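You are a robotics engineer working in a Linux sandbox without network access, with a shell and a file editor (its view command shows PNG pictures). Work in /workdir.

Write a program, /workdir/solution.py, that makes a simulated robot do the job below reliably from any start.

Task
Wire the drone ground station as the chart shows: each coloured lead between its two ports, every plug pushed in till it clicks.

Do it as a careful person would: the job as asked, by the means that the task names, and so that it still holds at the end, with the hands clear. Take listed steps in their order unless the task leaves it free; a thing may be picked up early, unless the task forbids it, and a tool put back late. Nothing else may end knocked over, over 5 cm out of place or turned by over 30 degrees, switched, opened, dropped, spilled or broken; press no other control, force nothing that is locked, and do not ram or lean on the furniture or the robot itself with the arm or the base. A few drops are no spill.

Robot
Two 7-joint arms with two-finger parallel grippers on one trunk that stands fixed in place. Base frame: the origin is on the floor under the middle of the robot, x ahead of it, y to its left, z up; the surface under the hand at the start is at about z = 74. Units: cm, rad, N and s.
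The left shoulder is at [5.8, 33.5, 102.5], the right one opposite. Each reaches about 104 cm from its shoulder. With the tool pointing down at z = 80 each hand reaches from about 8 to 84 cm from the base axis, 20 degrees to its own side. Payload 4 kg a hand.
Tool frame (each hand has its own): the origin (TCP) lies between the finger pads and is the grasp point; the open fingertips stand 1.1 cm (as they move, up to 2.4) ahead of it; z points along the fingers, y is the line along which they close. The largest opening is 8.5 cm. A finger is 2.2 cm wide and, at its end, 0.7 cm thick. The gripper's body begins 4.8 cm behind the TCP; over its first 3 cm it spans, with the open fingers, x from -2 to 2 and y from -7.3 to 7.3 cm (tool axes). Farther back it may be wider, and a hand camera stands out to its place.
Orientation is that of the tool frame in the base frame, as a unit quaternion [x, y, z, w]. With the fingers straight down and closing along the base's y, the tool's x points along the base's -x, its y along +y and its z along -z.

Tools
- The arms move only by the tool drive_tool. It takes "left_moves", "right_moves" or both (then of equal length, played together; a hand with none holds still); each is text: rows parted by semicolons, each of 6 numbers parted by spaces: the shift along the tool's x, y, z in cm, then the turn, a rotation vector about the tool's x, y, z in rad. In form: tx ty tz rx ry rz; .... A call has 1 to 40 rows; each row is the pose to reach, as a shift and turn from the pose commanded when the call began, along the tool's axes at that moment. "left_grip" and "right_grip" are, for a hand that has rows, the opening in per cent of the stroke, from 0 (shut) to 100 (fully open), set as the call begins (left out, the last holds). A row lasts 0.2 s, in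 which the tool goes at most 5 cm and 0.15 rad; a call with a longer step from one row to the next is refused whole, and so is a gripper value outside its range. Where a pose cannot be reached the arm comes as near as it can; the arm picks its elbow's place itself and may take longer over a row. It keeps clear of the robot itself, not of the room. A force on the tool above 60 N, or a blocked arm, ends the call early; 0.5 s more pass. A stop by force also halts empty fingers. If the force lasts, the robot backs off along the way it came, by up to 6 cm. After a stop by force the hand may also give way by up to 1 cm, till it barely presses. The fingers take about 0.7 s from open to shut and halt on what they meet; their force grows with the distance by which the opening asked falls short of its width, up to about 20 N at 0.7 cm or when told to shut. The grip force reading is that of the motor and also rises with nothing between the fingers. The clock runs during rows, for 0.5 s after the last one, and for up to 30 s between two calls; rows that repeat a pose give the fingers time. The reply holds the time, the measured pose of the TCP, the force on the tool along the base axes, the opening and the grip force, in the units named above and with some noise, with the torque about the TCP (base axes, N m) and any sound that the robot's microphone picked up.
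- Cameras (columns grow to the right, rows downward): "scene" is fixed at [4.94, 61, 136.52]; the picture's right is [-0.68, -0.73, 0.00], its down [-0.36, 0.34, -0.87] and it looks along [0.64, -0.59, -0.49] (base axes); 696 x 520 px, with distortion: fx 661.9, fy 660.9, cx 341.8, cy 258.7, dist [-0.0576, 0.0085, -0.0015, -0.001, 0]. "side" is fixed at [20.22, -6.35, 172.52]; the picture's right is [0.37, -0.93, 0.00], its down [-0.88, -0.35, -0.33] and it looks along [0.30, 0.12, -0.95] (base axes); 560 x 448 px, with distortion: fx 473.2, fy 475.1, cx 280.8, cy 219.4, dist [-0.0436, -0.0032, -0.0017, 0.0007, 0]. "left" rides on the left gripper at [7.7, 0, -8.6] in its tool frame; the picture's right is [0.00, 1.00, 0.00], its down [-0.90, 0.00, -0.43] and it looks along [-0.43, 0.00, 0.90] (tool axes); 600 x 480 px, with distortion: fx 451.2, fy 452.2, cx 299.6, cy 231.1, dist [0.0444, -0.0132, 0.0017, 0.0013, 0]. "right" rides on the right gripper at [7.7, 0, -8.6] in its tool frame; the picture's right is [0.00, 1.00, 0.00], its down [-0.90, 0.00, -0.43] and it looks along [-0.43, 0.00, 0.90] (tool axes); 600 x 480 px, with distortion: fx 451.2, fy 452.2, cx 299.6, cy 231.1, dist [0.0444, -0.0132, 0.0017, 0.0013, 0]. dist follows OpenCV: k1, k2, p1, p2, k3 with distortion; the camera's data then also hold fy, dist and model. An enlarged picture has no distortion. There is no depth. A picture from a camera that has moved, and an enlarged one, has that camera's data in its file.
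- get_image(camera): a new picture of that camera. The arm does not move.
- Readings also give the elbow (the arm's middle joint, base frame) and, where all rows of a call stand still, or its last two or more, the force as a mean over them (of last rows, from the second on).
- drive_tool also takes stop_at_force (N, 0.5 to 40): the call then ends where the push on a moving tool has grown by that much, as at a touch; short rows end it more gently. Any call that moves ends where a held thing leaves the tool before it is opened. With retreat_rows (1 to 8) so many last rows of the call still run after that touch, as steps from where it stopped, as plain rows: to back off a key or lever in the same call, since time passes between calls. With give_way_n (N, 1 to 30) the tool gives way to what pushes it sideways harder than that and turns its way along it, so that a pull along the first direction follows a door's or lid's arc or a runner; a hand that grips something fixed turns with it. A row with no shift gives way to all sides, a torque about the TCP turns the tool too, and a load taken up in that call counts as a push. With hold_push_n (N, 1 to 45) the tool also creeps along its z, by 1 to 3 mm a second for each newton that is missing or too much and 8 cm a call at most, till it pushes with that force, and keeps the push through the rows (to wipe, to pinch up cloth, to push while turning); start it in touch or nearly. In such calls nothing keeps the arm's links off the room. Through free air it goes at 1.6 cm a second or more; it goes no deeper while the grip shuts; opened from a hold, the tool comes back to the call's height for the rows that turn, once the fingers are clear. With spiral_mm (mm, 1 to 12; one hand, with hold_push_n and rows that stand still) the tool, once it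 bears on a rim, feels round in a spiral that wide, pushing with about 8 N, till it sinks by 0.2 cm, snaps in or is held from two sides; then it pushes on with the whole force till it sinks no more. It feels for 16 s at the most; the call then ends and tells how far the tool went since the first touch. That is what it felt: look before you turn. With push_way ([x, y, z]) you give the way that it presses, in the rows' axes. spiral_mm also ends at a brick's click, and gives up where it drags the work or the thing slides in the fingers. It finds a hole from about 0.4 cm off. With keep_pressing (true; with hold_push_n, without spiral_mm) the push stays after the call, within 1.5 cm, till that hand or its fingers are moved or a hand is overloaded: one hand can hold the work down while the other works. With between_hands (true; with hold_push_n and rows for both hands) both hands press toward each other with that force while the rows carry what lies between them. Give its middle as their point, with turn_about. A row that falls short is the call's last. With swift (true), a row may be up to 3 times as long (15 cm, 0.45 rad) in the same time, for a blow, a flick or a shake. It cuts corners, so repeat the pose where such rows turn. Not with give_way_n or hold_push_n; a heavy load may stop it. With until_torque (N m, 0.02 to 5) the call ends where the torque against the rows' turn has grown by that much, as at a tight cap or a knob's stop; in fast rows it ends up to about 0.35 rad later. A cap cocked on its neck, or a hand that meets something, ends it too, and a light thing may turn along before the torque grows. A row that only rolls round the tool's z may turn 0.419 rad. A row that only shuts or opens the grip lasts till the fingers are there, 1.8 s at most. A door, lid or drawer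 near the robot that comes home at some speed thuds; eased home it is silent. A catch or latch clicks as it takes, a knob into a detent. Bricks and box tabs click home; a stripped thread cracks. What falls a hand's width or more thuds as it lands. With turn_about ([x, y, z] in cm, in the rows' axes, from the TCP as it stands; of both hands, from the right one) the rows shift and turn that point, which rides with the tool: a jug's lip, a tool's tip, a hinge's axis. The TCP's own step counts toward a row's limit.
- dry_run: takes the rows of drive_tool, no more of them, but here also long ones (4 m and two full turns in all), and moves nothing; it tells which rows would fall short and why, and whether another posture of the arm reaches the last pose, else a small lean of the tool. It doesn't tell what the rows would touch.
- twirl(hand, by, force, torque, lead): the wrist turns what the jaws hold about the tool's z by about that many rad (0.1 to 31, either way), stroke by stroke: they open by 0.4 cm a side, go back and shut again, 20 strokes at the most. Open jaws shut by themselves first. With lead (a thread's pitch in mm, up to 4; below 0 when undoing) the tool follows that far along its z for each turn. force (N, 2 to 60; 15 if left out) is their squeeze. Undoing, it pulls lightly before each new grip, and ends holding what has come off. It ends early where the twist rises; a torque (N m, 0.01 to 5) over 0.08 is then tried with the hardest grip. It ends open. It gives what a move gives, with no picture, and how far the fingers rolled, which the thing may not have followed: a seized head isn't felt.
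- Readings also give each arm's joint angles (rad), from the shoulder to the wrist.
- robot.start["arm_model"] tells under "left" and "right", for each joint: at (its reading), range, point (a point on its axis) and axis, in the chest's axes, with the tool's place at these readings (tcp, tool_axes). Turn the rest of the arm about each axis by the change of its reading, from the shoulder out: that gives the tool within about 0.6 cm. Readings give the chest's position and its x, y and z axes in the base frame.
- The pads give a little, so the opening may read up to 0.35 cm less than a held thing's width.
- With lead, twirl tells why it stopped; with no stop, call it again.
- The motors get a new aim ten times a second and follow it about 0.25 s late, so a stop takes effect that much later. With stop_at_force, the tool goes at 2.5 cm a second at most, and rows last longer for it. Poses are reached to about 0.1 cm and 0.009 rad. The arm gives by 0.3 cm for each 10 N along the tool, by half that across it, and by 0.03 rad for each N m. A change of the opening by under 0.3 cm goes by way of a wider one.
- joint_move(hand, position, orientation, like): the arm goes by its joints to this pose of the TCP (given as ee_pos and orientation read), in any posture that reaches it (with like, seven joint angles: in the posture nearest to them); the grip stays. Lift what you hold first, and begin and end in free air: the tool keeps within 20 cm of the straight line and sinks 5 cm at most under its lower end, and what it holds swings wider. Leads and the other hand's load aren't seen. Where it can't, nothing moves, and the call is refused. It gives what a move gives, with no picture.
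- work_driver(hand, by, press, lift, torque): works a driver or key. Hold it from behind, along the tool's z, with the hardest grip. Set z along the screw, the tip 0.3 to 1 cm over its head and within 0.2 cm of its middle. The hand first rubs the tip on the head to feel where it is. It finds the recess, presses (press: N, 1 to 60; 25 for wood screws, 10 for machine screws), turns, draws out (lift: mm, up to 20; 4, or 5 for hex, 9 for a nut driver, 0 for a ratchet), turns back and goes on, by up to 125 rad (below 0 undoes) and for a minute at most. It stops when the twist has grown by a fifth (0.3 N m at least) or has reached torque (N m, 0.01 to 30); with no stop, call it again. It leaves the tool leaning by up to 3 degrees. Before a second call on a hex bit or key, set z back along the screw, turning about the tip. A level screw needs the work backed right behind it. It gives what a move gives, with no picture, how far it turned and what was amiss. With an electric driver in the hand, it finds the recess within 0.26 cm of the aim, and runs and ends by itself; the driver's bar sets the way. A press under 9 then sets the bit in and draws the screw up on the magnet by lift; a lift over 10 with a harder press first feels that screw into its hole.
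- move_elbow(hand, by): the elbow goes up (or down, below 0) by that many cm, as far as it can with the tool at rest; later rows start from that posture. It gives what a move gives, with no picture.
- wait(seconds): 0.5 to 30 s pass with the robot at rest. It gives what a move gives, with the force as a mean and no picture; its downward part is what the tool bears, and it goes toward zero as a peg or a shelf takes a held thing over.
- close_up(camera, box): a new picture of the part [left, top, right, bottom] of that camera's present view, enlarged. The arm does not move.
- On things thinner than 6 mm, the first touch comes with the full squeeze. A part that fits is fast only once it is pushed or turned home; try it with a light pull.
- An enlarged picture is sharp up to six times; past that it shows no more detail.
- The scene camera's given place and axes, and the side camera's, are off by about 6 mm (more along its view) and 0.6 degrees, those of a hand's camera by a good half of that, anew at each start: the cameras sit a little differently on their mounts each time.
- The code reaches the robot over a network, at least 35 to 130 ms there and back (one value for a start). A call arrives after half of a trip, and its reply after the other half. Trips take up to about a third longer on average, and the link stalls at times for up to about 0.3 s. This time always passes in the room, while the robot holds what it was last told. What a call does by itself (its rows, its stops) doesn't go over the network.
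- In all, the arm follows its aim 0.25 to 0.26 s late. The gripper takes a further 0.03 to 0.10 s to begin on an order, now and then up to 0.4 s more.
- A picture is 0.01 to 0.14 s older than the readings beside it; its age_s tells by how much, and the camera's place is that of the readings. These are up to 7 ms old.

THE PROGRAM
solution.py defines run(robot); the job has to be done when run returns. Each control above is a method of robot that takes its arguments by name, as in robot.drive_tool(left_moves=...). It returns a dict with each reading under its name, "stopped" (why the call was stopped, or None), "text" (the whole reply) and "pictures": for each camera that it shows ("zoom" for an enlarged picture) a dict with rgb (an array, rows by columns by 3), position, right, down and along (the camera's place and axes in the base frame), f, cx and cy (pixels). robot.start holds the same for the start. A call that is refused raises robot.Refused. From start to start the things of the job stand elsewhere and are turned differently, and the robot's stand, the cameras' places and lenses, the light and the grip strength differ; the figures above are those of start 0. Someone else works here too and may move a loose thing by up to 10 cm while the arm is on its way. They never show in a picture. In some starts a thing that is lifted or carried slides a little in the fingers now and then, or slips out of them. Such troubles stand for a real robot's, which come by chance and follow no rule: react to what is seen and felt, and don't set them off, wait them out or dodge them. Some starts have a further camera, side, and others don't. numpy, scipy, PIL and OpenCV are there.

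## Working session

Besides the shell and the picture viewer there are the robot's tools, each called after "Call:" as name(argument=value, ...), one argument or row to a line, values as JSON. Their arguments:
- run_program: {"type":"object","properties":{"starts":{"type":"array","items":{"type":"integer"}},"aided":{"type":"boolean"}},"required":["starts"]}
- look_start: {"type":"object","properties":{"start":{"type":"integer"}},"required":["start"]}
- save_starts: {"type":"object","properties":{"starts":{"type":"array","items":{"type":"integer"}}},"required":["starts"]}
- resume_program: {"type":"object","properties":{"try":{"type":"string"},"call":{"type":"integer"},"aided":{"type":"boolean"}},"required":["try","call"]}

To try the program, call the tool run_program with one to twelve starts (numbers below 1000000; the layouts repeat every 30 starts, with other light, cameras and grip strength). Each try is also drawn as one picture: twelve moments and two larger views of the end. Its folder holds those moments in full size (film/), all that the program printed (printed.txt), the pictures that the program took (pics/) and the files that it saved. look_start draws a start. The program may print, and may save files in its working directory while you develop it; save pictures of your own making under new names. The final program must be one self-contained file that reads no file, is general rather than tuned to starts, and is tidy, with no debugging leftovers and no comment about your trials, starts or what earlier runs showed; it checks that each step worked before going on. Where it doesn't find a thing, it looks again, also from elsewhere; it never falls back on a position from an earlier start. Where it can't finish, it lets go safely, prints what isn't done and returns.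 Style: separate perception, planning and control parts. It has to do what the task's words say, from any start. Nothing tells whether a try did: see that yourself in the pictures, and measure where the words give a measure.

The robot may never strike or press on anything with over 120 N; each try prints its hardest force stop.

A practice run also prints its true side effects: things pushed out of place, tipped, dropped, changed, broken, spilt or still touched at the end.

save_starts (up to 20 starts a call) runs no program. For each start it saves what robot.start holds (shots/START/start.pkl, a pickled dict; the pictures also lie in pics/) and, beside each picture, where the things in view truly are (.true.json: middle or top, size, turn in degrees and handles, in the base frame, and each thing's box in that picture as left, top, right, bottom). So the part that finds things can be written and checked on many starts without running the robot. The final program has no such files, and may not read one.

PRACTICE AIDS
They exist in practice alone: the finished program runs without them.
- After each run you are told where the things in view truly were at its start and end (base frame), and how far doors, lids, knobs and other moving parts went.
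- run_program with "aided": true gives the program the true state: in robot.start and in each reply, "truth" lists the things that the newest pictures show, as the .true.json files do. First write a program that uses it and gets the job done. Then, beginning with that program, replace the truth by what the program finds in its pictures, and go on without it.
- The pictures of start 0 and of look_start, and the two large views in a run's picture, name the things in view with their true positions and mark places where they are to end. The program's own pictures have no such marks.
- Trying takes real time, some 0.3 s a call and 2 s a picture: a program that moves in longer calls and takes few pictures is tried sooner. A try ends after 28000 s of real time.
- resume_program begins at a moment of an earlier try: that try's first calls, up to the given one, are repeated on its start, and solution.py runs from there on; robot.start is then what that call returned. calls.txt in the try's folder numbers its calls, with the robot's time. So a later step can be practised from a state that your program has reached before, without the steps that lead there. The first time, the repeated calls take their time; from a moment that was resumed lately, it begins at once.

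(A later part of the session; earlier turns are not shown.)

View /workdir/dev/m.png

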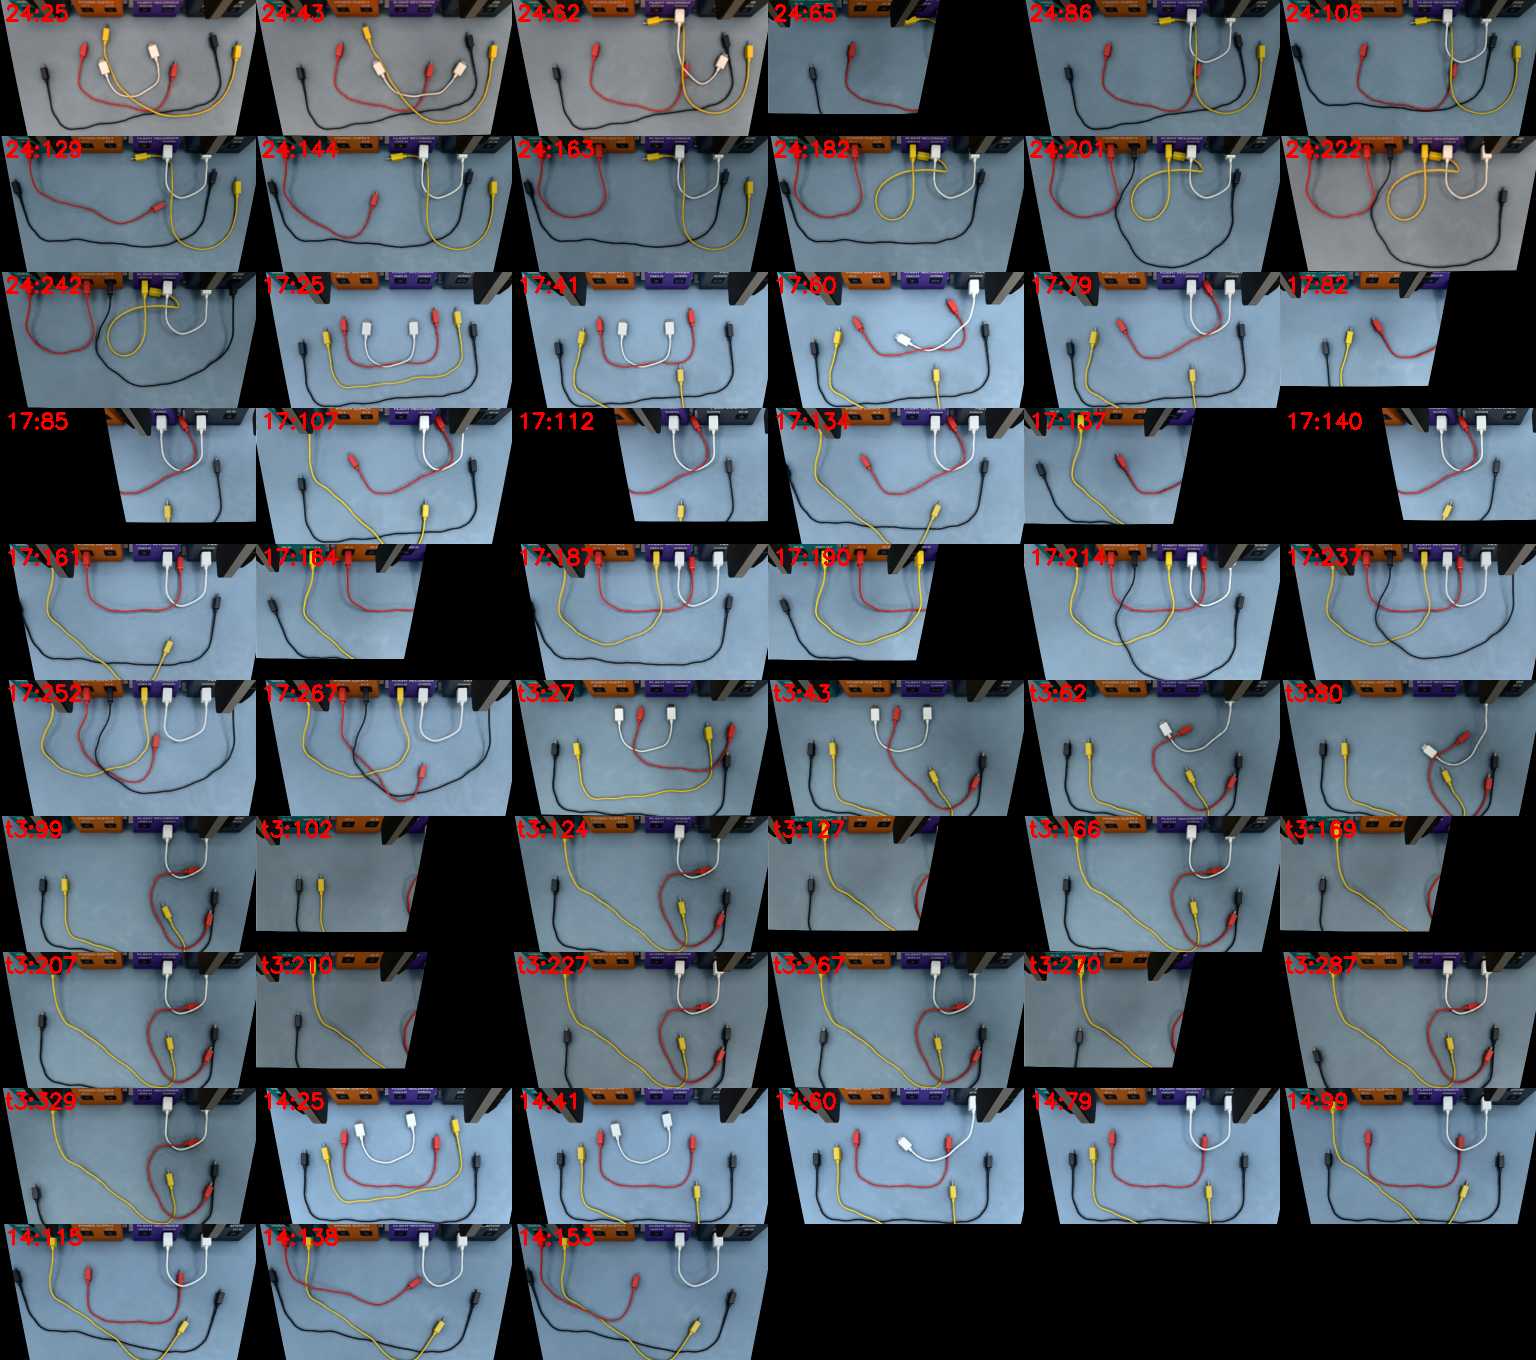

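```bash
cd /workdir; ls; wc -l src/*; cat dev/build.sh; cat src/a_geom.py src/b_station.py
```

```text
dev
pics
runs
shots
solution.py
src
start0
  201 src/a_geom.py
  127 src/b_station.py
   50 src/b_wiring.py
  331 src/c_plugs.py
  338 src/d_plan.py
   91 src/e_control.py
  365 src/f_job.py
 1503 total
cd /workdir; cat src/a_geom.py src/b_station.py src/b_wiring.py src/c_plugs.py src/d_plan.py src/e_control.py src/f_job.py dev/rec.py dev/hooks.py > solution.py; python3 -m pyflakes solution.py 2>/dev/null; python3 -c "import solution"
"""Wires the drone ground station: four coloured leads, eight plugs, each pushed in till it clicks.

Lengths are in cm, angles in rad, forces in N; places are in the robot's base frame.
"""
from contextlib import suppress
from dataclasses import dataclass, replace
from functools import lru_cache
from itertools import islice, product

import cv2
import numpy as np
from scipy import ndimage
from scipy.optimize import least_squares
from scipy.spatial.transform import Rotation

UP = np.array([0.0, 0.0, 1.0])
ROUGH_TABLE_Z = 74.0
STROKE = 8.5

# The four boxes from left to right: name, colour, middle along the row, width, height, depth.
BOXES = [
    ("video receiver", "teal", 20.2, 10.6, 7.2, 6.8),
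    ("power supply", "orange", 6.8, 10.6, 7.6, 8.8),
    ("flight recorder", "purple", -6.6, 10.6, 7.2, 6.8),
    ("field monitor", "grey", -21.5, 13.6, 15.2, 5.6),
]
# Their ports from left to right: name, kind of socket, place along the row.
PORTS = [
    ("receiver DC IN", "dc", 22.9), ("receiver VIDEO OUT", "video", 17.5),
    ("supply DC A", "dc", 9.5), ("supply DC B", "dc", 4.1),
    ("recorder VIDEO IN", "video", -3.9), ("recorder SCREEN", "screen", -9.3),
    ("monitor SCREEN", "screen", -18.22), ("monitor DC IN", "dc", -24.62),
]
PORT_HEIGHT = 3.6


@dataclass
class PlugKind:
    """A lead's plugs. A plug's frame lies in the middle of its body: x toward the pin, z up as it lies."""
    socket: str
    half: np.ndarray
    pin: float
    length: float


BODY_HALF, BOOT_END, ROUNDING = 1.4, 2.4, 0.15
LEADS = {
    "red": PlugKind("dc", np.array([BODY_HALF, 0.7, 0.7]), 1.0, 48.0),
    "black": PlugKind("dc", np.array([BODY_HALF, 0.7, 0.7]), 1.0, 72.0),
    "yellow": PlugKind("video", np.array([BODY_HALF, 0.7, 0.7]), 1.5, 62.0),
    "white": PlugKind("screen", np.array([BODY_HALF, 1.05, 0.6]), 1.0, 27.0),
}


# ---------------------------------------------------------------- geometry

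def rotation(rotvec):
    return Rotation.from_rotvec(rotvec).as_matrix()


def rotvec(matrix):
    return Rotation.from_matrix(matrix).as_rotvec()


def turned(yaw, pitch=0.0, roll=0.0):
    """Axes (as columns) of a thing heading `yaw`, nose down by `pitch`."""
    return Rotation.from_euler("ZYX", [yaw, pitch, roll]).as_matrix()


def tool_axes(yaw, lean):
    """Fingers down and closing across the heading `yaw`, the wrist leaning back by `lean`."""
    return turned(yaw, -lean) @ np.diag([-1.0, 1.0, -1.0])


def wrap(angle):
    return (angle + np.pi) % (2 * np.pi) - np.pi


def ramp(values, zero, one):
    return np.clip((values - zero) / (one - zero), 0, 1)


def box_corners(low, high):
    return np.array([[x, y, z] for x in (low[0], high[0]) for y in (low[1], high[1]) for z in (low[2], high[2])], float)


@dataclass
class Pose:
    place: np.ndarray
    axes: np.ndarray

    def shifted(self, shift):
        return Pose(self.place + shift, self.axes)

    def toward(self, other, share):
        turn = rotvec(self.axes.T @ other.axes)
        return Pose(self.place + share * (other.place - self.place), self.axes @ rotation(share * turn))

    def apart(self, other):
        """Distance and angle to another pose."""
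        return np.linalg.norm(other.place - self.place), np.linalg.norm(rotvec(self.axes.T @ other.axes))

    def carry(self, other):
        """A pose given in this pose's frame, in the outer frame."""
        return Pose(self.place + self.axes @ other.place, self.axes @ other.axes)

    def inverse(self):
        return Pose(-self.axes.T @ self.place, self.axes.T)


CAMERA = Pose(np.array([7.683, 0.0, -8.608]), np.array([[0, -0.9028, -0.4301], [1, 0, 0], [0, -0.4301, 0.9028]]))


class View:
    """A picture with its camera; `mount` corrects the camera's place (shift, then turn, in its own axes)."""

    def __init__(self, picture, mount=np.zeros(6)):
        self.picture = picture
        self.rgb = np.ascontiguousarray(picture["rgb"])
        u, _, vt = np.linalg.svd(np.array([picture["right"], picture["down"], picture["along"]], float).T)
        self.given = Pose(np.asarray(picture["position"], float), u @ vt)
        self.position = self.given.place + self.given.axes @ mount[:3]
        self.axes = self.given.axes @ rotation(mount[3:])
        self.focal = np.array([picture["f"], picture.get("fy", picture["f"])])
        self.middle = np.array([picture["cx"], picture["cy"]])
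        self.lens = np.asarray(picture.get("dist", np.zeros(5)), float)

    def project(self, points):
        """Pixels of points; those behind the camera or far outside its field land off the picture."""
        local = (np.asarray(points, float) - self.position) @ self.axes
        depth = np.maximum(local[..., 2], 1e-3)
        x, y = np.clip(local[..., 0] / depth, -1.5, 1.5), np.clip(local[..., 1] / depth, -1.5, 1.5)
        k1, k2, p1, p2, k3 = self.lens
        r2 = x * x + y * y
        gain = 1 + r2 * (k1 + r2 * (k2 + r2 * k3))
        bent = np.stack([x * gain + 2 * p1 * x * y + p2 * (r2 + 2 * x * x),
                         y * gain + 2 * p2 * x * y + p1 * (r2 + 2 * y * y)], -1)
        return bent * self.focal + self.middle

    def rays(self, pixels):
        pixels = np.asarray(pixels, float)
        matrix = np.array([[self.focal[0], 0, self.middle[0]], [0, self.focal[1], self.middle[1]], [0, 0, 1]])
        flat = cv2.undistortPoints(pixels.reshape(-1, 1, 2), matrix, self.lens).reshape(-1, 2)
        return (np.c_[flat, np.ones(len(flat))] @ self.axes.T).reshape(pixels.shape[:-1] + (3,))

    def on_plane(self, pixels, point, normal=UP):
        rays = self.rays(pixels)
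        return self.position + rays * (((point - self.position) @ normal) / (rays @ normal))[..., None]

    def shows(self, pixels, margin=0):
        height, width = self.rgb.shape[:2]
        return np.all((pixels >= margin) & (pixels <= np.array([width, height]) - 1 - margin), axis=-1)

    def cover(self, solids):
        """Mask of the pixels that these convex solids (each given by its corners) take up."""
        mask = np.zeros(self.rgb.shape[:2], np.uint8)
        for corners in solids:
            shares = np.linspace(0, 1, 7)[:, None, None, None]
            points = (shares * corners[:, None] + (1 - shares) * corners[None]).reshape(-1, 3)
            points = points[(points - self.position) @ self.axes[:, 2] > 1.0]
            if len(points):
                cv2.fillConvexPoly(mask, cv2.convexHull(np.round(self.project(points)).astype(np.int32)), 1)
        return mask


def sample(image, pixels):
    """Values of an image at a grid (rows, columns, 2) of pixels; zero outside it."""
    pixels = pixels.astype(np.float32)
    return cv2.remap(image, pixels[..., 0], pixels[..., 1], cv2.INTER_LINEAR)


def grid(middle, across, down, half_width, half_height, step):
    """Points of a flat patch, as rows by columns by 3."""
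    columns = np.arange(-round(half_width / step), round(half_width / step) + 1) * step
    rows = np.arange(-round(half_height / step), round(half_height / step) + 1) * step
    return middle + columns[None, :, None] * across + rows[:, None, None] * down


@dataclass
class Station:
    """The row of boxes. Its own axes: x into the boxes' fronts, y to the left, z up from the table."""
    origin: np.ndarray
    yaw: float
    ports: np.ndarray = None

    def __post_init__(self):
        self.axes = turned(self.yaw)
        self.inward, self.left = self.axes[:, 0], self.axes[:, 1]
        self.table_z = self.origin[2]
        if self.ports is None:
            self.ports = self.to_base([[0.0, along, PORT_HEIGHT] for _, _, along in PORTS])

    def to_base(self, points):
        return self.origin + np.asarray(points, float) @ self.axes.T

    def to_own(self, points):
        return (np.asarray(points, float) - self.origin) @ self.axes

    def box_solids(self):
        return [self.to_base(box_corners([0, y - width / 2, 0], [depth, y + width / 2, height]))
                for _, _, y, width, height, depth in BOXES]

# ---------------------------------------------------------------- perception: boxes and ports

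BOX_HUES = {"teal": (155, 197), "orange": (12, 38), "purple": (236, 295)}


def box_colour_masks(rgb):
    """Where each box's colour shows, once the palest parts of the picture are made white."""
    smooth = cv2.GaussianBlur(rgb.astype(np.float32), (0, 0), 1.0)
    paleness = smooth.min(axis=2)
    white = np.median(smooth[paleness >= np.percentile(paleness, 98)], axis=0)
    hsv = cv2.cvtColor(smooth / (white + 1), cv2.COLOR_RGB2HSV)
    vivid = (hsv[..., 1] > 0.38) & (hsv[..., 2] > 0.14)
    return {name: vivid & (hsv[..., 0] > low) & (hsv[..., 0] < high) for name, (low, high) in BOX_HUES.items()}


def find_station(view):
    """Rough place of the row, from the colours of the three low boxes; None if they don't show."""
    masks = box_colour_masks(view.rgb)
    models, seeds = [], []
    for _, colour, along, width, height, depth in BOXES[:3]:
        spread = along + np.linspace(-0.46, 0.46, 7) * width
        inside = [[x, y, z] for y in spread
                  for x, z in ((0, 0.5), (0, 1.6), (0.4, height), (0.5 * depth, height), (depth - 0.4, height))]
        outside = [[x, y, z] for y in spread for x, z in ((-0.5, 0), (-1.5, 0), (depth + 0.8, height))]
        models.append((masks[colour], np.array(inside), np.array(outside)))
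        count, _, stats, middles = cv2.connectedComponentsWithStats(masks[colour].astype(np.uint8))
        for blob in 1 + np.argsort(-stats[1:count, cv2.CC_STAT_AREA])[:3]:
            spot = view.on_plane(middles[blob], (ROUGH_TABLE_Z + 0.8 * height) * UP)
            seeds.append(spot[:2] - [0.3 * depth, along])

    def scores(places, yaw):
        total = 0.0
        for mask, inside, outside in models:
            for points, sign in ((inside, 1.0), (outside, -0.6)):
                pixels = view.project(places[:, None] + points @ turned(yaw).T)
                total = total + sign * sample(mask.astype(np.float32), pixels).mean(axis=1) / len(models)
        return total

    def best_near(place, yaw, reach, swing):
        places = grid(np.r_[place[:2], ROUGH_TABLE_Z], *np.eye(3)[:2], reach, reach, reach / 8).reshape(-1, 3)
        yaws = yaw + np.linspace(-swing, swing, 9)
        table = np.array([scores(places, angle) for angle in yaws])
        row, column = np.unravel_index(np.argmax(table), table.shape)
        return table[row, column], places[column], yaws[row]

    if not seeds:
        return None
    _, place, yaw = max((best_near(seed, 0.0, 6.0, 0.4) for seed in seeds), key=lambda found: found[0])
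    score, place, yaw = best_near(place, yaw, 1.2, 0.08)
    return Station(place, yaw) if score > 0.6 else None


PORT_STEP = 0.04


def port_template(kind):
    """The bright rim of a socket, and the dark bezel round it, as seen square on."""
    across, down = np.moveaxis(grid(np.zeros(3), *np.eye(3)[:2], 1.6, 1.2, PORT_STEP)[..., :2], -1, 0)
    if kind == "screen":
        off_rim = np.maximum(np.abs(across) - 0.8, np.abs(down) - 0.325)
    else:
        off_rim = np.hypot(across, down) - (0.375 if kind == "dc" else 0.275)
    rim = np.exp(-0.5 * (off_rim / 0.07) ** 2)
    surround = (np.abs(across) > 1.4) | (np.abs(down) > 1.0)
    return rim.astype(np.float32), surround.astype(np.float32)


def peak(surface):
    """Height and (column, row) of the top of a surface, to a fraction of a cell."""
    row, column = np.unravel_index(np.argmax(surface[1:-1, 1:-1]), np.array(surface.shape) - 2)
    patch = surface[row:row + 3, column:column + 3]
    shift = [np.clip(0.5 * (a - c) / min(a - 2 * b + c, -1e-9), -1, 1) for a, b, c in (patch[1], patch[:, 1])]
    return patch[1, 1], np.array([column + 1, row + 1]) + shift


def find_port(view, station, index, reach):
    """Pixel of the middle of an empty port within `reach` of where it is expected, or None."""
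    points = grid(station.ports[index], -station.left, -UP, 1.6 + reach, 1.2 + reach, PORT_STEP)
    pixels = view.project(points)
    patch = sample(view.rgb.astype(np.float32), pixels)
    rim, surround = port_template(PORTS[index][1])
    tone = np.sqrt(patch.max(axis=2))
    _, rough = peak(cv2.matchTemplate(tone, rim + 0.7 * surround, cv2.TM_CCOEFF_NORMED))
    trim = (14, 14) if PORTS[index][1] == "screen" else (14, 24)
    match = cv2.matchTemplate(patch.mean(axis=2), rim[trim[0]:-trim[0], trim[1]:-trim[1]], cv2.TM_CCOEFF_NORMED)
    corner = np.round(rough).astype(int) + [trim[1] - 5, trim[0] - 5]
    score, fine = peak(match[corner[1]:corner[1] + 11, corner[0]:corner[0] + 11])
    column, row = corner + fine - [trim[1], trim[0]] + np.array(rim.shape[::-1]) // 2
    spot = points[0, 0] - column * PORT_STEP * station.left - row * PORT_STEP * UP
    outline = spot + np.array([[a * station.left + b * UP] for a in (-1, 1) for b in (-0.6, 0.6)])
    if score < 0.6 or not view.shows(view.project(outline), 2).all():
        return None
    return view.project(spot)


def fit_station(sightings, station):
    """Ports' places and the hand cameras' mounts that best explain (side, picture, port, pixel) sightings.

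    Returns the station, the mounts and the typical miss in pixels.
    """
    nominal = np.array([[0.0, along, PORT_HEIGHT] for _, _, along in PORTS])
    groups = {}
    for side, picture, index, pixel in sightings:
        groups.setdefault(id(picture), (side, picture, [], []))
        groups[id(picture)][2].append(index)
        groups[id(picture)][3].append(pixel)

    def unpack(values):
        ports = values[:3] + (nominal + values[16:].reshape(-1, 3)) @ turned(values[3]).T
        return ports, {"left": values[4:10], "right": values[10:16]}

    def misses(values):
        ports, mounts = unpack(values)
        return np.concatenate([(View(picture, mounts[side]).project(ports[indices]) - pixels).ravel()
                               for side, picture, indices, pixels in groups.values()])

    def residuals(values):
        usual = np.r_[np.tile([0.4] * 3 + [0.007] * 3, 2), np.full(nominal.size, 0.1)]
        return np.r_[misses(values) / 0.25, values[4:] / usual]

    start = np.r_[station.origin, station.yaw, np.zeros(12 + nominal.size)]
    values = least_squares(residuals, start, x_scale="jac").x
    values = least_squares(residuals, values, x_scale="jac", loss="soft_l1", f_scale=2.0).x
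    ports, mounts = unpack(values)
    return Station(values[:3], values[3], ports), mounts, float(np.median(np.abs(misses(values))))
```

```bash
cd /workdir; cat src/b_wiring.py src/c_plugs.py
```

```text
# ---------------------------------------------------------------- perception: the chart

CHART_MIDDLE, CHART_TILT = [19.0, 2.0, 14.0], 0.35


def wire_colour(red, green, blue):
    """The lead that a line on the chart stands for, from its colour as a share of the paper's."""
    if blue > 0.7:
        return "white"
    if red - blue < 0.25:
        return "black"
    return "yellow" if green > 0.55 * red else "red"


def wires_along(chart, line, down):
    """The colours of the wires that cross a line of pixels on the chart, from left to right."""
    colours = sample(chart.astype(np.float32), line + np.arange(-2, 3)[:, None, None] * down).mean(axis=0)
    colours /= ndimage.percentile_filter(colours, 70, size=(120, 1)) + 1e-3
    runs, count = ndimage.label(ndimage.binary_closing(colours.min(axis=1) < 0.85, np.ones(24)))
    return [wire_colour(*colours[int(np.flatnonzero(runs == k + 1).mean())]) for k in range(count)]


def read_chart(view, station):
    """The lead's colour for each port, from the lines that leave the chart's panels; None if that isn't clear."""
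    upward = station.axes @ [np.sin(CHART_TILT), 0, np.cos(CHART_TILT)]
    pixels = view.project(grid(station.to_base(CHART_MIDDLE), -station.left, -upward, 40, 18, 0.1))
    chart = sample(view.rgb, pixels)
    boxes = sample(view.cover(station.box_solids()), pixels) > 0
    masks, panels = box_colour_masks(chart), []
    for _, colour, *_ in BOXES[:3]:
        blobs, _ = ndimage.label(ndimage.binary_opening(masks[colour], np.ones((3, 3))))
        sizes = np.bincount(np.where(np.isin(blobs, blobs[boxes]), 0, blobs).ravel(), minlength=2)[1:]
        if sizes.max() < 500:
            return None
        panels.append(np.argwhere(blobs == 1 + np.argmax(sizes))[:, ::-1])
    middles = np.array([cv2.minAreaRect(panel.astype(np.float32))[0] for panel in panels])
    pitch = np.linalg.norm(middles[2] - middles[0]) / 2
    if pitch < 40 or np.any(np.diff(middles[:, 0]) < 0.7 * pitch):
        return None
    down = (middles[2] - middles[0])[::-1] * [-1, 1] / (2 * pitch)
    feet = [middle + ((panel - middle) @ down).max() * down for panel, middle in zip(panels, middles)]
    line = np.mean(feet, axis=0) + np.arange(-1.48, 2.9, 0.005)[:, None] * (feet[2] - feet[0]) / 2
    for below in (0.08, 0.04, 0.12):
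        wiring = wires_along(chart, line + below * pitch * down, down)[:len(PORTS)]
        if (all(wiring.count(colour) == 2 for colour in LEADS)
                and all(LEADS[colour].socket == socket for colour, (_, socket, _) in zip(wiring, PORTS))):
            return wiring
    return None

# ---------------------------------------------------------------- perception: leads and plugs

def fingertip(opening):
    """How far the fingertips stand ahead of the TCP at this opening."""
    return np.interp(opening, [0, 1.4, 2.1, 3.4, 6.0, 8.5], [2.4, 2.39, 2.36, 2.28, 1.9, 1.1])


def finger_blocks(opening):
    """The pads and the links of both fingers, as (low, high) corners in the tool frame."""
    tip, half = fingertip(opening), opening / 2
    right = [([-1.1, half, tip - 3.8], [1.1, half + 0.75, tip]),
             ([-0.8, half + 0.7, tip - 3.8], [0.8, half + 1.5, tip - 0.3]),
             ([-2.0, half + 0.3, -5.5], [2.0, half + 2.9, tip - 4.3])]
    return right + [([low[0], -high[1], low[2]], [high[0], -low[1], high[2]]) for low, high in right]


class Sight:
    """A hand camera's view, read for the leads: how much each pixel looks like each lead, and what is hidden."""

    def __init__(self, view, station, opening):
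        self.view, self.station = view, station
        self.tool = view.given.carry(CAMERA.inverse())
        self.fingers = view.cover([self.tool.place + box_corners(*block) @ self.tool.axes.T
                                   for block in finger_blocks(opening)])
        self.boxes = view.cover(station.box_solids())
        smooth = cv2.GaussianBlur(view.rgb.astype(np.float32), (0, 0), 0.6)
        floor = view.project(grid(station.to_base([-14, 0, 0]), station.left, station.inward, 28, 13, 0.4))
        seen = view.shows(floor) & (sample(self.fingers | self.boxes, floor) == 0)
        table = np.median(sample(smooth, floor)[seen] if seen.sum() > 50 else smooth.reshape(-1, 3), axis=0)
        relative = (smooth + 4) / (table + 4)
        red, green, blue = np.moveaxis(np.log(relative), -1, 0)
        light, warm = (red + green + blue) / 3, red - blue
        hue = (green - blue) / np.maximum(warm, 0.1)
        vivid = ramp(warm, 0.5, 0.9) * ramp(red, -1.3, -0.9)
        self.ink = {
            "red": vivid * ramp(hue, 0.42, 0.3),
            "yellow": vivid * ramp(hue, 0.6, 0.68),
            "white": ramp(light + 1.5 * warm, 0.25, 0.6) * ramp(light, -0.7, -0.4) * ramp(warm, 0.8, 0.55),
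            "black": ramp(1.5 * np.minimum(warm, 0.2) - light, 0.4, 0.9) * (1 - vivid),
        }
        self.bare = np.maximum(ramp(warm, 0.18, 0.08) * ramp(light, -1.3, -1.0), vivid * ramp(np.abs(hue - 0.5), 0.1, 0.2))
        self.off_table = self.beyond((np.abs(warm) < 0.1) & (np.abs(light + 0.2) < 0.5))
        self.tone = {"red": relative @ np.float32([1, -1, 0]), "yellow": relative @ np.float32([0.5, 0.5, -1]),
                     "white": 2.5 * np.minimum(warm, 0.6) + 0.4 * light, "black": relative @ np.float32([0, -0.5, -0.5])}

    def beyond(self, plain):
        """Mask of all that lies outside the table top, whose plain parts are given."""
        patches, _ = ndimage.label(ndimage.binary_opening(plain & ((self.fingers | self.boxes) == 0), np.ones((7, 7))))
        sizes = np.bincount(patches.ravel())
        points = np.argwhere((patches > 0) & (sizes[patches] > 0.01 * plain.size))[:, ::-1]
        mask = np.ones(plain.shape, np.uint8)
        return cv2.fillConvexPoly(mask, cv2.convexHull(points.astype(np.int32)), 0) if len(points) else mask

    def under_others(self, colour):
        """How much each pixel shows a bright lead of another colour, which may lie over this one."""
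        return 0.8 * np.max([self.ink[other] for other in ("red", "yellow", "white") if other != colour], axis=0)


EDGES = [(axis, one, two) for axis in range(3) for one in (-1, 1) for two in (-1, 1)]


def outline(kind, eyes, count):
    """The outline of a plug's body as seen from each of `eyes`, all in the plug's own frame.

    Returns points and outward normals (eyes, points, 3), and weights that are zero where a point
    is not on the outline or where the pin or the cable stands behind it.
    """
    core = kind.half - ROUNDING
    points, normals, weights = [], [], []
    for axis, one, two in EDGES:
        first, second = (axis + 1) % 3, (axis + 2) % 3
        along, outward = np.eye(3)[axis], one * np.eye(3)[first] + two * np.eye(3)[second]
        line = outward * core + np.linspace(-0.85, 0.85, count)[:, None] * core[axis] * along
        normal = np.cross(along, outward * core - eyes)
        normal *= np.sign(normal @ outward)[:, None] / (np.linalg.norm(normal, axis=1, keepdims=True) + 1e-9)
        shown = (one * eyes[:, first] > core[first]) != (two * eyes[:, second] > core[second])
        toward = eyes / np.linalg.norm(eyes, axis=1, keepdims=True)
        length = core[axis] * np.sqrt(np.maximum(1 - toward[:, axis] ** 2, 0))
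        points.append(line + ROUNDING * normal[:, None])
        normals.append(np.repeat(normal[:, None], count, 1))
        weights.append(np.repeat((shown * length)[:, None], count, 1))
    points, normals, weights = (np.concatenate(part, 1) for part in (points, normals, weights))
    rays = points + 0.15 * normals - eyes[:, None]
    rays /= np.linalg.norm(rays, axis=2, keepdims=True)
    stubs = [([-BODY_HALF - back, 0, 0], 0.48) for back in (0.3, 0.8, 1.3, 1.9)]
    stubs += [([BODY_HALF + share * kind.pin, side * max(kind.half[1] - 0.6, 0), 0], 0.3)
              for share in (0.4, 0.8) for side in (-1, 0, 1)]
    for middle, radius in stubs:
        offset = np.array(middle) - eyes
        weights = weights * ((offset ** 2).sum(1)[:, None] - np.einsum("epk,ek->ep", rays, offset) ** 2 > radius ** 2)
    return points, normals, weights


def plug_scores(sight, colour, places, axes, hidden):
    """For many poses, how well the picture shows a plug of this colour there: about 1 if it does."""
    view, ink = sight.view, sight.ink[colour]
    points, normals, weights = outline(LEADS[colour], np.einsum("ekj,ek->ej", axes, view.position - places), 5)

    def read(local):
        pixels = view.project(places[:, None] + np.broadcast_to(local, (len(places),) + local.shape[-2:]) @ axes.mT)
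        return sample(ink, pixels), (1 - sample(hidden, pixels)) * view.shows(pixels)

    def mean(values, seen, doubt):
        return (values * seen).sum(1) / (seen.sum(1) + doubt)

    (inner, inner_seen), (outer, outer_seen) = read(points - 0.2 * normals), read(points + 0.25 * normals)
    if colour != "black":
        outer_seen = np.maximum(outer_seen, 1 - outer)
    edge = mean(inner - outer, weights * inner_seen * outer_seen, 1.5)
    body = mean(*read(grid(np.zeros(3), *np.eye(3)[:2], 1.0, 0.4, 0.4).reshape(-1, 3)), 1.0)
    tail = np.array([[BODY_HALF + back, 0, 0] for back in (0.9, 1.3, 1.7, 2.1)])
    return 0.55 * edge + 0.3 * body + 0.15 * (mean(*read(-tail), 0.5) - mean(*read(tail + [0.6, 0, 0]), 0.5))


def fit_plug(sight, colour, guess, hidden):
    """The pose on the table, near `guess`, whose outline lies on the picture's edges."""
    view, values = sight.view, np.zeros(3)
    scale = view.focal[0] / np.linalg.norm(guess.place - view.position)

    def pose_at(trial):
        return guess.carry(Pose(np.array([trial[0], trial[1], 0.0]), turned(0.5 * trial[2])))

    for reach in (0.45, 0.25, 0.12):
        pose = pose_at(values)
        points, normals, weights = (part[0] for part in outline(
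            LEADS[colour], ((view.position - pose.place) @ pose.axes)[None], 10))
        points, normals, weights = points[weights > 0], normals[weights > 0], weights[weights > 0]
        pixels = view.project(pose.place + points @ pose.axes.T)
        ways = view.project(pose.place + (points + 0.1 * normals) @ pose.axes.T) - pixels
        ways /= np.linalg.norm(ways, axis=1, keepdims=True)
        offsets = np.arange(-np.ceil(reach * scale) - 4, np.ceil(reach * scale) + 4.1, 0.5)
        probes = pixels[:, None] + offsets[:, None] * ways[:, None]
        tone, ink = sample(sight.tone[colour], probes), sample(sight.ink[colour], probes)
        seen = (1 - sample(hidden, probes)) * view.shows(probes)
        drop = (tone[:, 3:-7] + tone[:, 4:-6] - tone[:, 6:-4] - tone[:, 7:-3]) / 2
        gate = ink[:, :-10] * seen[:, :-10] * (seen[:, 10:] if colour == "black" else 1.05 - ink[:, 10:])
        best = np.argmax(drop * gate, axis=1)
        rows = np.arange(len(best))
        near = np.abs(np.arange(drop.shape[1]) - best[:, None]) <= 4
        heft = np.maximum(drop - 0.5 * drop[rows, best][:, None], 0) * near + 1e-9
        found = pixels + ways * ((heft * offsets[5:-5]).sum(1) / heft.sum(1))[:, None]
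        trust = np.sqrt(weights * ramp((drop * gate)[rows, best], 0.04, 0.15)) / 2.0

        def residuals(trial):
            moved = pose_at(trial)
            misses = ((view.project(moved.place + points @ moved.axes.T) - found) * ways).sum(1)
            return np.r_[trust * misses / (1 + (misses / (0.3 * reach * scale + 0.5)) ** 2) ** 0.25 / 0.3, trial]

        values = least_squares(residuals, values, max_nfev=12).x
    return pose_at(values)


@dataclass(eq=False)
class Plug:
    colour: str
    pose: Pose
    score: float
    sights: tuple = ()
    cable: np.ndarray = None

    @property
    def heading(self):
        return np.arctan2(self.pose.axes[1, 0], self.pose.axes[0, 0])


def seated_pose(station, port, gap=0.0):
    """Pose of a plug whose body stands `gap` before the front of its port."""
    return Pose(station.ports[port] - (BODY_HALF + gap) * station.inward, station.axes)


def body_corners(colour, pose, margin=0.0):
    half = LEADS[colour].half + margin
    return pose.place + box_corners(-half - [0.8, 0, 0], half) @ pose.axes.T


SLIDING = np.array([0.2, 0.5, 0.3])


def trace_cable(sight, colour, pose, hidden):
    """The first hand's length of the cable behind a plug.

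    Returns rows of (x, y, z, heading, how clearly a thin line of its colour shows), and that clarity near the plug.
    """
    spot = pose.place - BOOT_END * pose.axes[:, 0] - 0.3 * UP
    heading = np.arctan2(-pose.axes[1, 0], -pose.axes[0, 0])
    points, shown = [], []
    for _ in range(18):
        bends = np.linspace(-0.6, 0.6, 13)
        ahead = np.c_[np.cos(heading + bends), np.sin(heading + bends), 0 * bends][:, None]
        ray = spot + np.array([0.4, 0.8, 1.2, 1.6])[:, None] * ahead
        pixels = [sight.view.project(ray + side * np.cross(UP, ahead)) for side in (0, -0.7, 0.7)]
        middle, one, other = (sample(sight.ink[colour], part) for part in pixels)
        seen = (1 - sample(hidden, pixels[0])) * sight.view.shows(pixels[0])
        line = (np.maximum(middle - np.maximum(one, other), 0) * seen).mean(axis=1)
        best = np.argmax(line - 0.5 * bends ** 2)
        spot, heading = ray[best, 1], heading + bends[best]
        points.append([*spot, heading, line[best]])
        shown.append(seen[best].mean())
    points = np.array(points)
    return points, points[:7, 4].sum() / (sum(shown[:7]) + 0.5)


def judge_plug(sight, colour, pose, hidden):
    """The plug that fits near this pose, scored by its outline, by its cable and by the bare table round it."""
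    for _ in range(2):
        pose = fit_plug(sight, colour, pose, hidden)
    cable, clear = trace_cable(sight, colour, pose, hidden)
    ring = sight.view.project(pose.place + np.array([turned(yaw) @ [2.4, 0, -0.5] for yaw in np.arange(0, 6.2, 0.2)]))[None]
    shown = sight.view.shows(ring) & (sample(sight.fingers | sight.boxes, ring) == 0)
    on_table = (np.sum(sample(sight.bare, ring) * shown) + 1) / (shown.sum() + 1)
    before_boxes = sight.station.to_own(pose.place)[0] < -0.4
    score = plug_scores(sight, colour, pose.place[None], pose.axes[None], hidden)[0]
    return Plug(colour, pose, score * ramp(clear, 0.05, 0.5) * ramp(on_table, 0.3, 0.6) * before_boxes, (sight,), cable)


def lying_plug_near(sight, colour, spot, reach, yaws, hidden):
    """The plug that best fits the picture within `reach` of a spot on the table, at one of these headings."""
    spots = grid(spot, *np.eye(3)[:2], reach, reach, 0.3).reshape(-1, 3)
    turns = np.array([turned(yaw) for yaw in yaws])
    places, axes = np.repeat(spots, len(turns), 0), np.tile(turns, (len(spots), 1, 1))
    scores = plug_scores(sight, colour, places, axes, hidden)
    best = np.argmax(scores)
    other_way = np.argmax(scores - 9 * (axes[:, :, 0] @ axes[best, :, 0] > 0))
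    plugs = [judge_plug(sight, colour, Pose(places[index], axes[index]), hidden) for index in {best, other_way}]
    return max(plugs, key=lambda plug: plug.score)


def unseen_mask(sight, seated):
    """Pixels in which no loose plug can show. `seated` maps ports to the colours of the plugs in them."""
    plugged = [body_corners(colour, seated_pose(sight.station, port), 0.15) for port, colour in seated.items()]
    return (sight.fingers | sight.boxes | sight.off_table | sight.view.cover(plugged)).astype(np.float32)


def find_loose_plugs(sight, colour, seated):
    """The plugs of one colour that lie on the table, the clearest first."""
    station, unseen = sight.station, unseen_mask(sight, seated)
    hidden = np.maximum(unseen, sight.under_others(colour))
    floor = grid(station.to_base([-17, 0, LEADS[colour].half[2]]), station.left, station.inward, 40, 21, 0.1)
    pixels = sight.view.project(floor)
    ink = sample(sight.ink[colour] * (1 - unseen), pixels)
    shown = np.maximum(1 - 0.7 * cv2.GaussianBlur(sample(hidden, pixels), (0, 0), 5.5), 0.6)
    mass, wide = cv2.GaussianBlur(ink, (0, 0), 5.5) / shown, cv2.GaussianBlur(ink, (0, 0), 20)
    tops = np.argwhere((mass == ndimage.maximum_filter(mass, 15)) & (mass > 0.45) & (mass - wide > 0.22))
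    plugs = []
    for row, column in sorted(tops, key=lambda top: (wide - mass)[tuple(top)])[:8]:
        if all(np.linalg.norm(floor[row, column] - plug.pose.place) > 1.5 for plug in plugs):
            found = lying_plug_near(sight, colour, floor[row, column], 0.9, np.arange(24) * np.pi / 12, hidden)
            if found.score > 0.45 and all(found.pose.apart(plug.pose)[0] > 1.2 for plug in plugs):
                plugs.append(found)
    return sorted(plugs, key=lambda plug: -plug.score)


def find_plug_again(sight, plug, seated):
    """The same plug in a new view, or None if it no longer lies where it lay.

    If the two lines of sight meet above the table, the plug rests on something or hangs from its cable.
    """
    hidden = np.maximum(unseen_mask(sight, seated), sight.under_others(plug.colour))
    level = np.r_[plug.pose.place[:2], sight.station.table_z + LEADS[plug.colour].half[2]]
    first = plug.sights[0].view
    before = first.on_plane(first.project(plug.pose.place), level)
    found = lying_plug_near(sight, plug.colour, level, 1.5, plug.heading + np.linspace(-0.3, 0.3, 5), hidden)
    if found.score < 0.45:
        return None
    old, new = (way / way[2] for way in (first.position - before, sight.view.position - found.pose.place))
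    apart = before - found.pose.place
    height = apart @ (new - old) / max((new - old) @ (new - old), 0.2)
    if height > 0.35 and np.linalg.norm(apart - height * (new - old)) < 0.5:
        found.pose = found.pose.shifted(height * new)
    found.sights = (plug.sights[0], sight)
    return found


def gap_at_port(sight, colour, port):
    """How far the plug in a port stands out from its seat: infinite if there is none, None if this view can't tell."""
    if find_port(sight.view, sight.station, port, 0.3) is not None:
        return np.inf
    hidden = np.maximum(sight.fingers, sight.under_others(colour))
    gaps = np.arange(-0.3, 1.6, 0.05)
    places = np.array([seated_pose(sight.station, port, gap).place for gap in gaps])
    pixels = sight.view.project(places[None, 6:30])
    in_view = np.mean(sight.view.shows(pixels, 15) * (1 - sample(hidden, pixels))) > 0.8
    if colour == "black":
        hidden = np.maximum(hidden, sight.boxes)
    scores = plug_scores(sight, colour, places, np.tile(sight.station.axes, (len(gaps), 1, 1)), hidden)
    DBG.append((port, round(float(scores.max()), 2), round(float(gaps[np.argmax(scores)]), 2), bool(in_view)))
    if not in_view or 0.2 < scores.max() < 0.45:
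        return None
    return gaps[np.argmax(scores)] if scores.max() > 0.2 else np.inf


def find_held_plug(sight, colour, usual):
    """The plug between the fingers, with its pose in the tool frame; `usual` is where it was last known to be.

    The pads leave it free only to slide and to pitch, which the camera sees as three steps along its
    picture's middle: the end of the boot, and the rear and the front of the body. Places in that
    plane are complex numbers here, along the plug plus i times upward.
    """
    half, frame = LEADS[colour].half, sight.tool.carry(usual)
    eye = (sight.view.position - frame.place) @ frame.axes @ [1, 0, 1j]
    core = (box_corners(ROUNDING - half, half - ROUNDING) @ [1, 0, 1j])[[0, 1, 4, 5]]
    offsets = np.arange(-4.5, 3.5, 0.02)

    def steps_at(along, up, pitch):
        """How far from the usual middle, across the line of sight, the three steps show."""
        def across(points):
            placed = (along + 1j * up)[..., None] + points * np.exp(-1j * pitch)[..., None]
            return abs(eye) * np.angle(1 - placed / eye)
        body, boot = across(core), across(np.array([-0.15j, 0.15j]) - BOOT_END)
        return np.array([boot.min(axis=-1), body.min(axis=-1) - ROUNDING, body.max(axis=-1) + ROUNDING])

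    def evidence(inner, outer, farther, sign):
        """How sharply the plug's colour ends at each offset, in a strip on both sides of its middle."""
        line = eye * (1 - (1 + farther / abs(eye)) * np.exp(1j * offsets / abs(eye)))
        sides = np.outer([-1, 1], np.linspace(inner, outer, 4)).ravel()
        points = np.stack(np.broadcast_arrays(line.real[:, None], sides, line.imag[:, None]), -1)
        tone = sample(sight.tone[colour], sight.view.project(frame.place + points @ frame.axes.T)).mean(axis=1)
        return np.maximum(-sign * ndimage.gaussian_filter1d(tone, 2.5, order=1) * 8, 0)

    drops = [evidence(0.25, 0.3, -1.5, -1), evidence(0.44, half[1] - 0.13, -0.4, -1), evidence(0.0, half[1] - 0.25, 0.4, 1)]
    trials = np.array(np.meshgrid(np.arange(-0.8, 0.81, 0.1), np.arange(-1.4, 1.0, 0.04), np.arange(-1.1, 0.6, 0.04))).reshape(3, -1)
    clear = np.array([np.interp(step, offsets, drop / (drop + 0.2)) for step, drop in zip(steps_at(*trials), drops)])
    best = np.argmax([0.6, 1.0, 1.0] @ clear - 0.12 * np.linalg.norm(trials.T / SLIDING, axis=1))
    hefts = [np.maximum(drop - 0.5 * np.interp(step, offsets, drop), 0) * (np.abs(offsets - step) < 0.12) + 1e-9
             for step, drop in zip(steps_at(*trials[:, best]), drops)]
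    seen = np.array([heft @ offsets / heft.sum() for heft in hefts])
    trust = ramp(clear[:, best], 0.1, 0.4) / [0.05, 0.03, 0.03]
    along, up, pitch = least_squares(
        lambda values: np.r_[trust * (steps_at(*values) - seen), values / SLIDING], trials[:, best]).x
    return Plug(colour, usual.carry(Pose(np.array([along, 0, up]), turned(0, pitch))), clear[1:, best].min())
```

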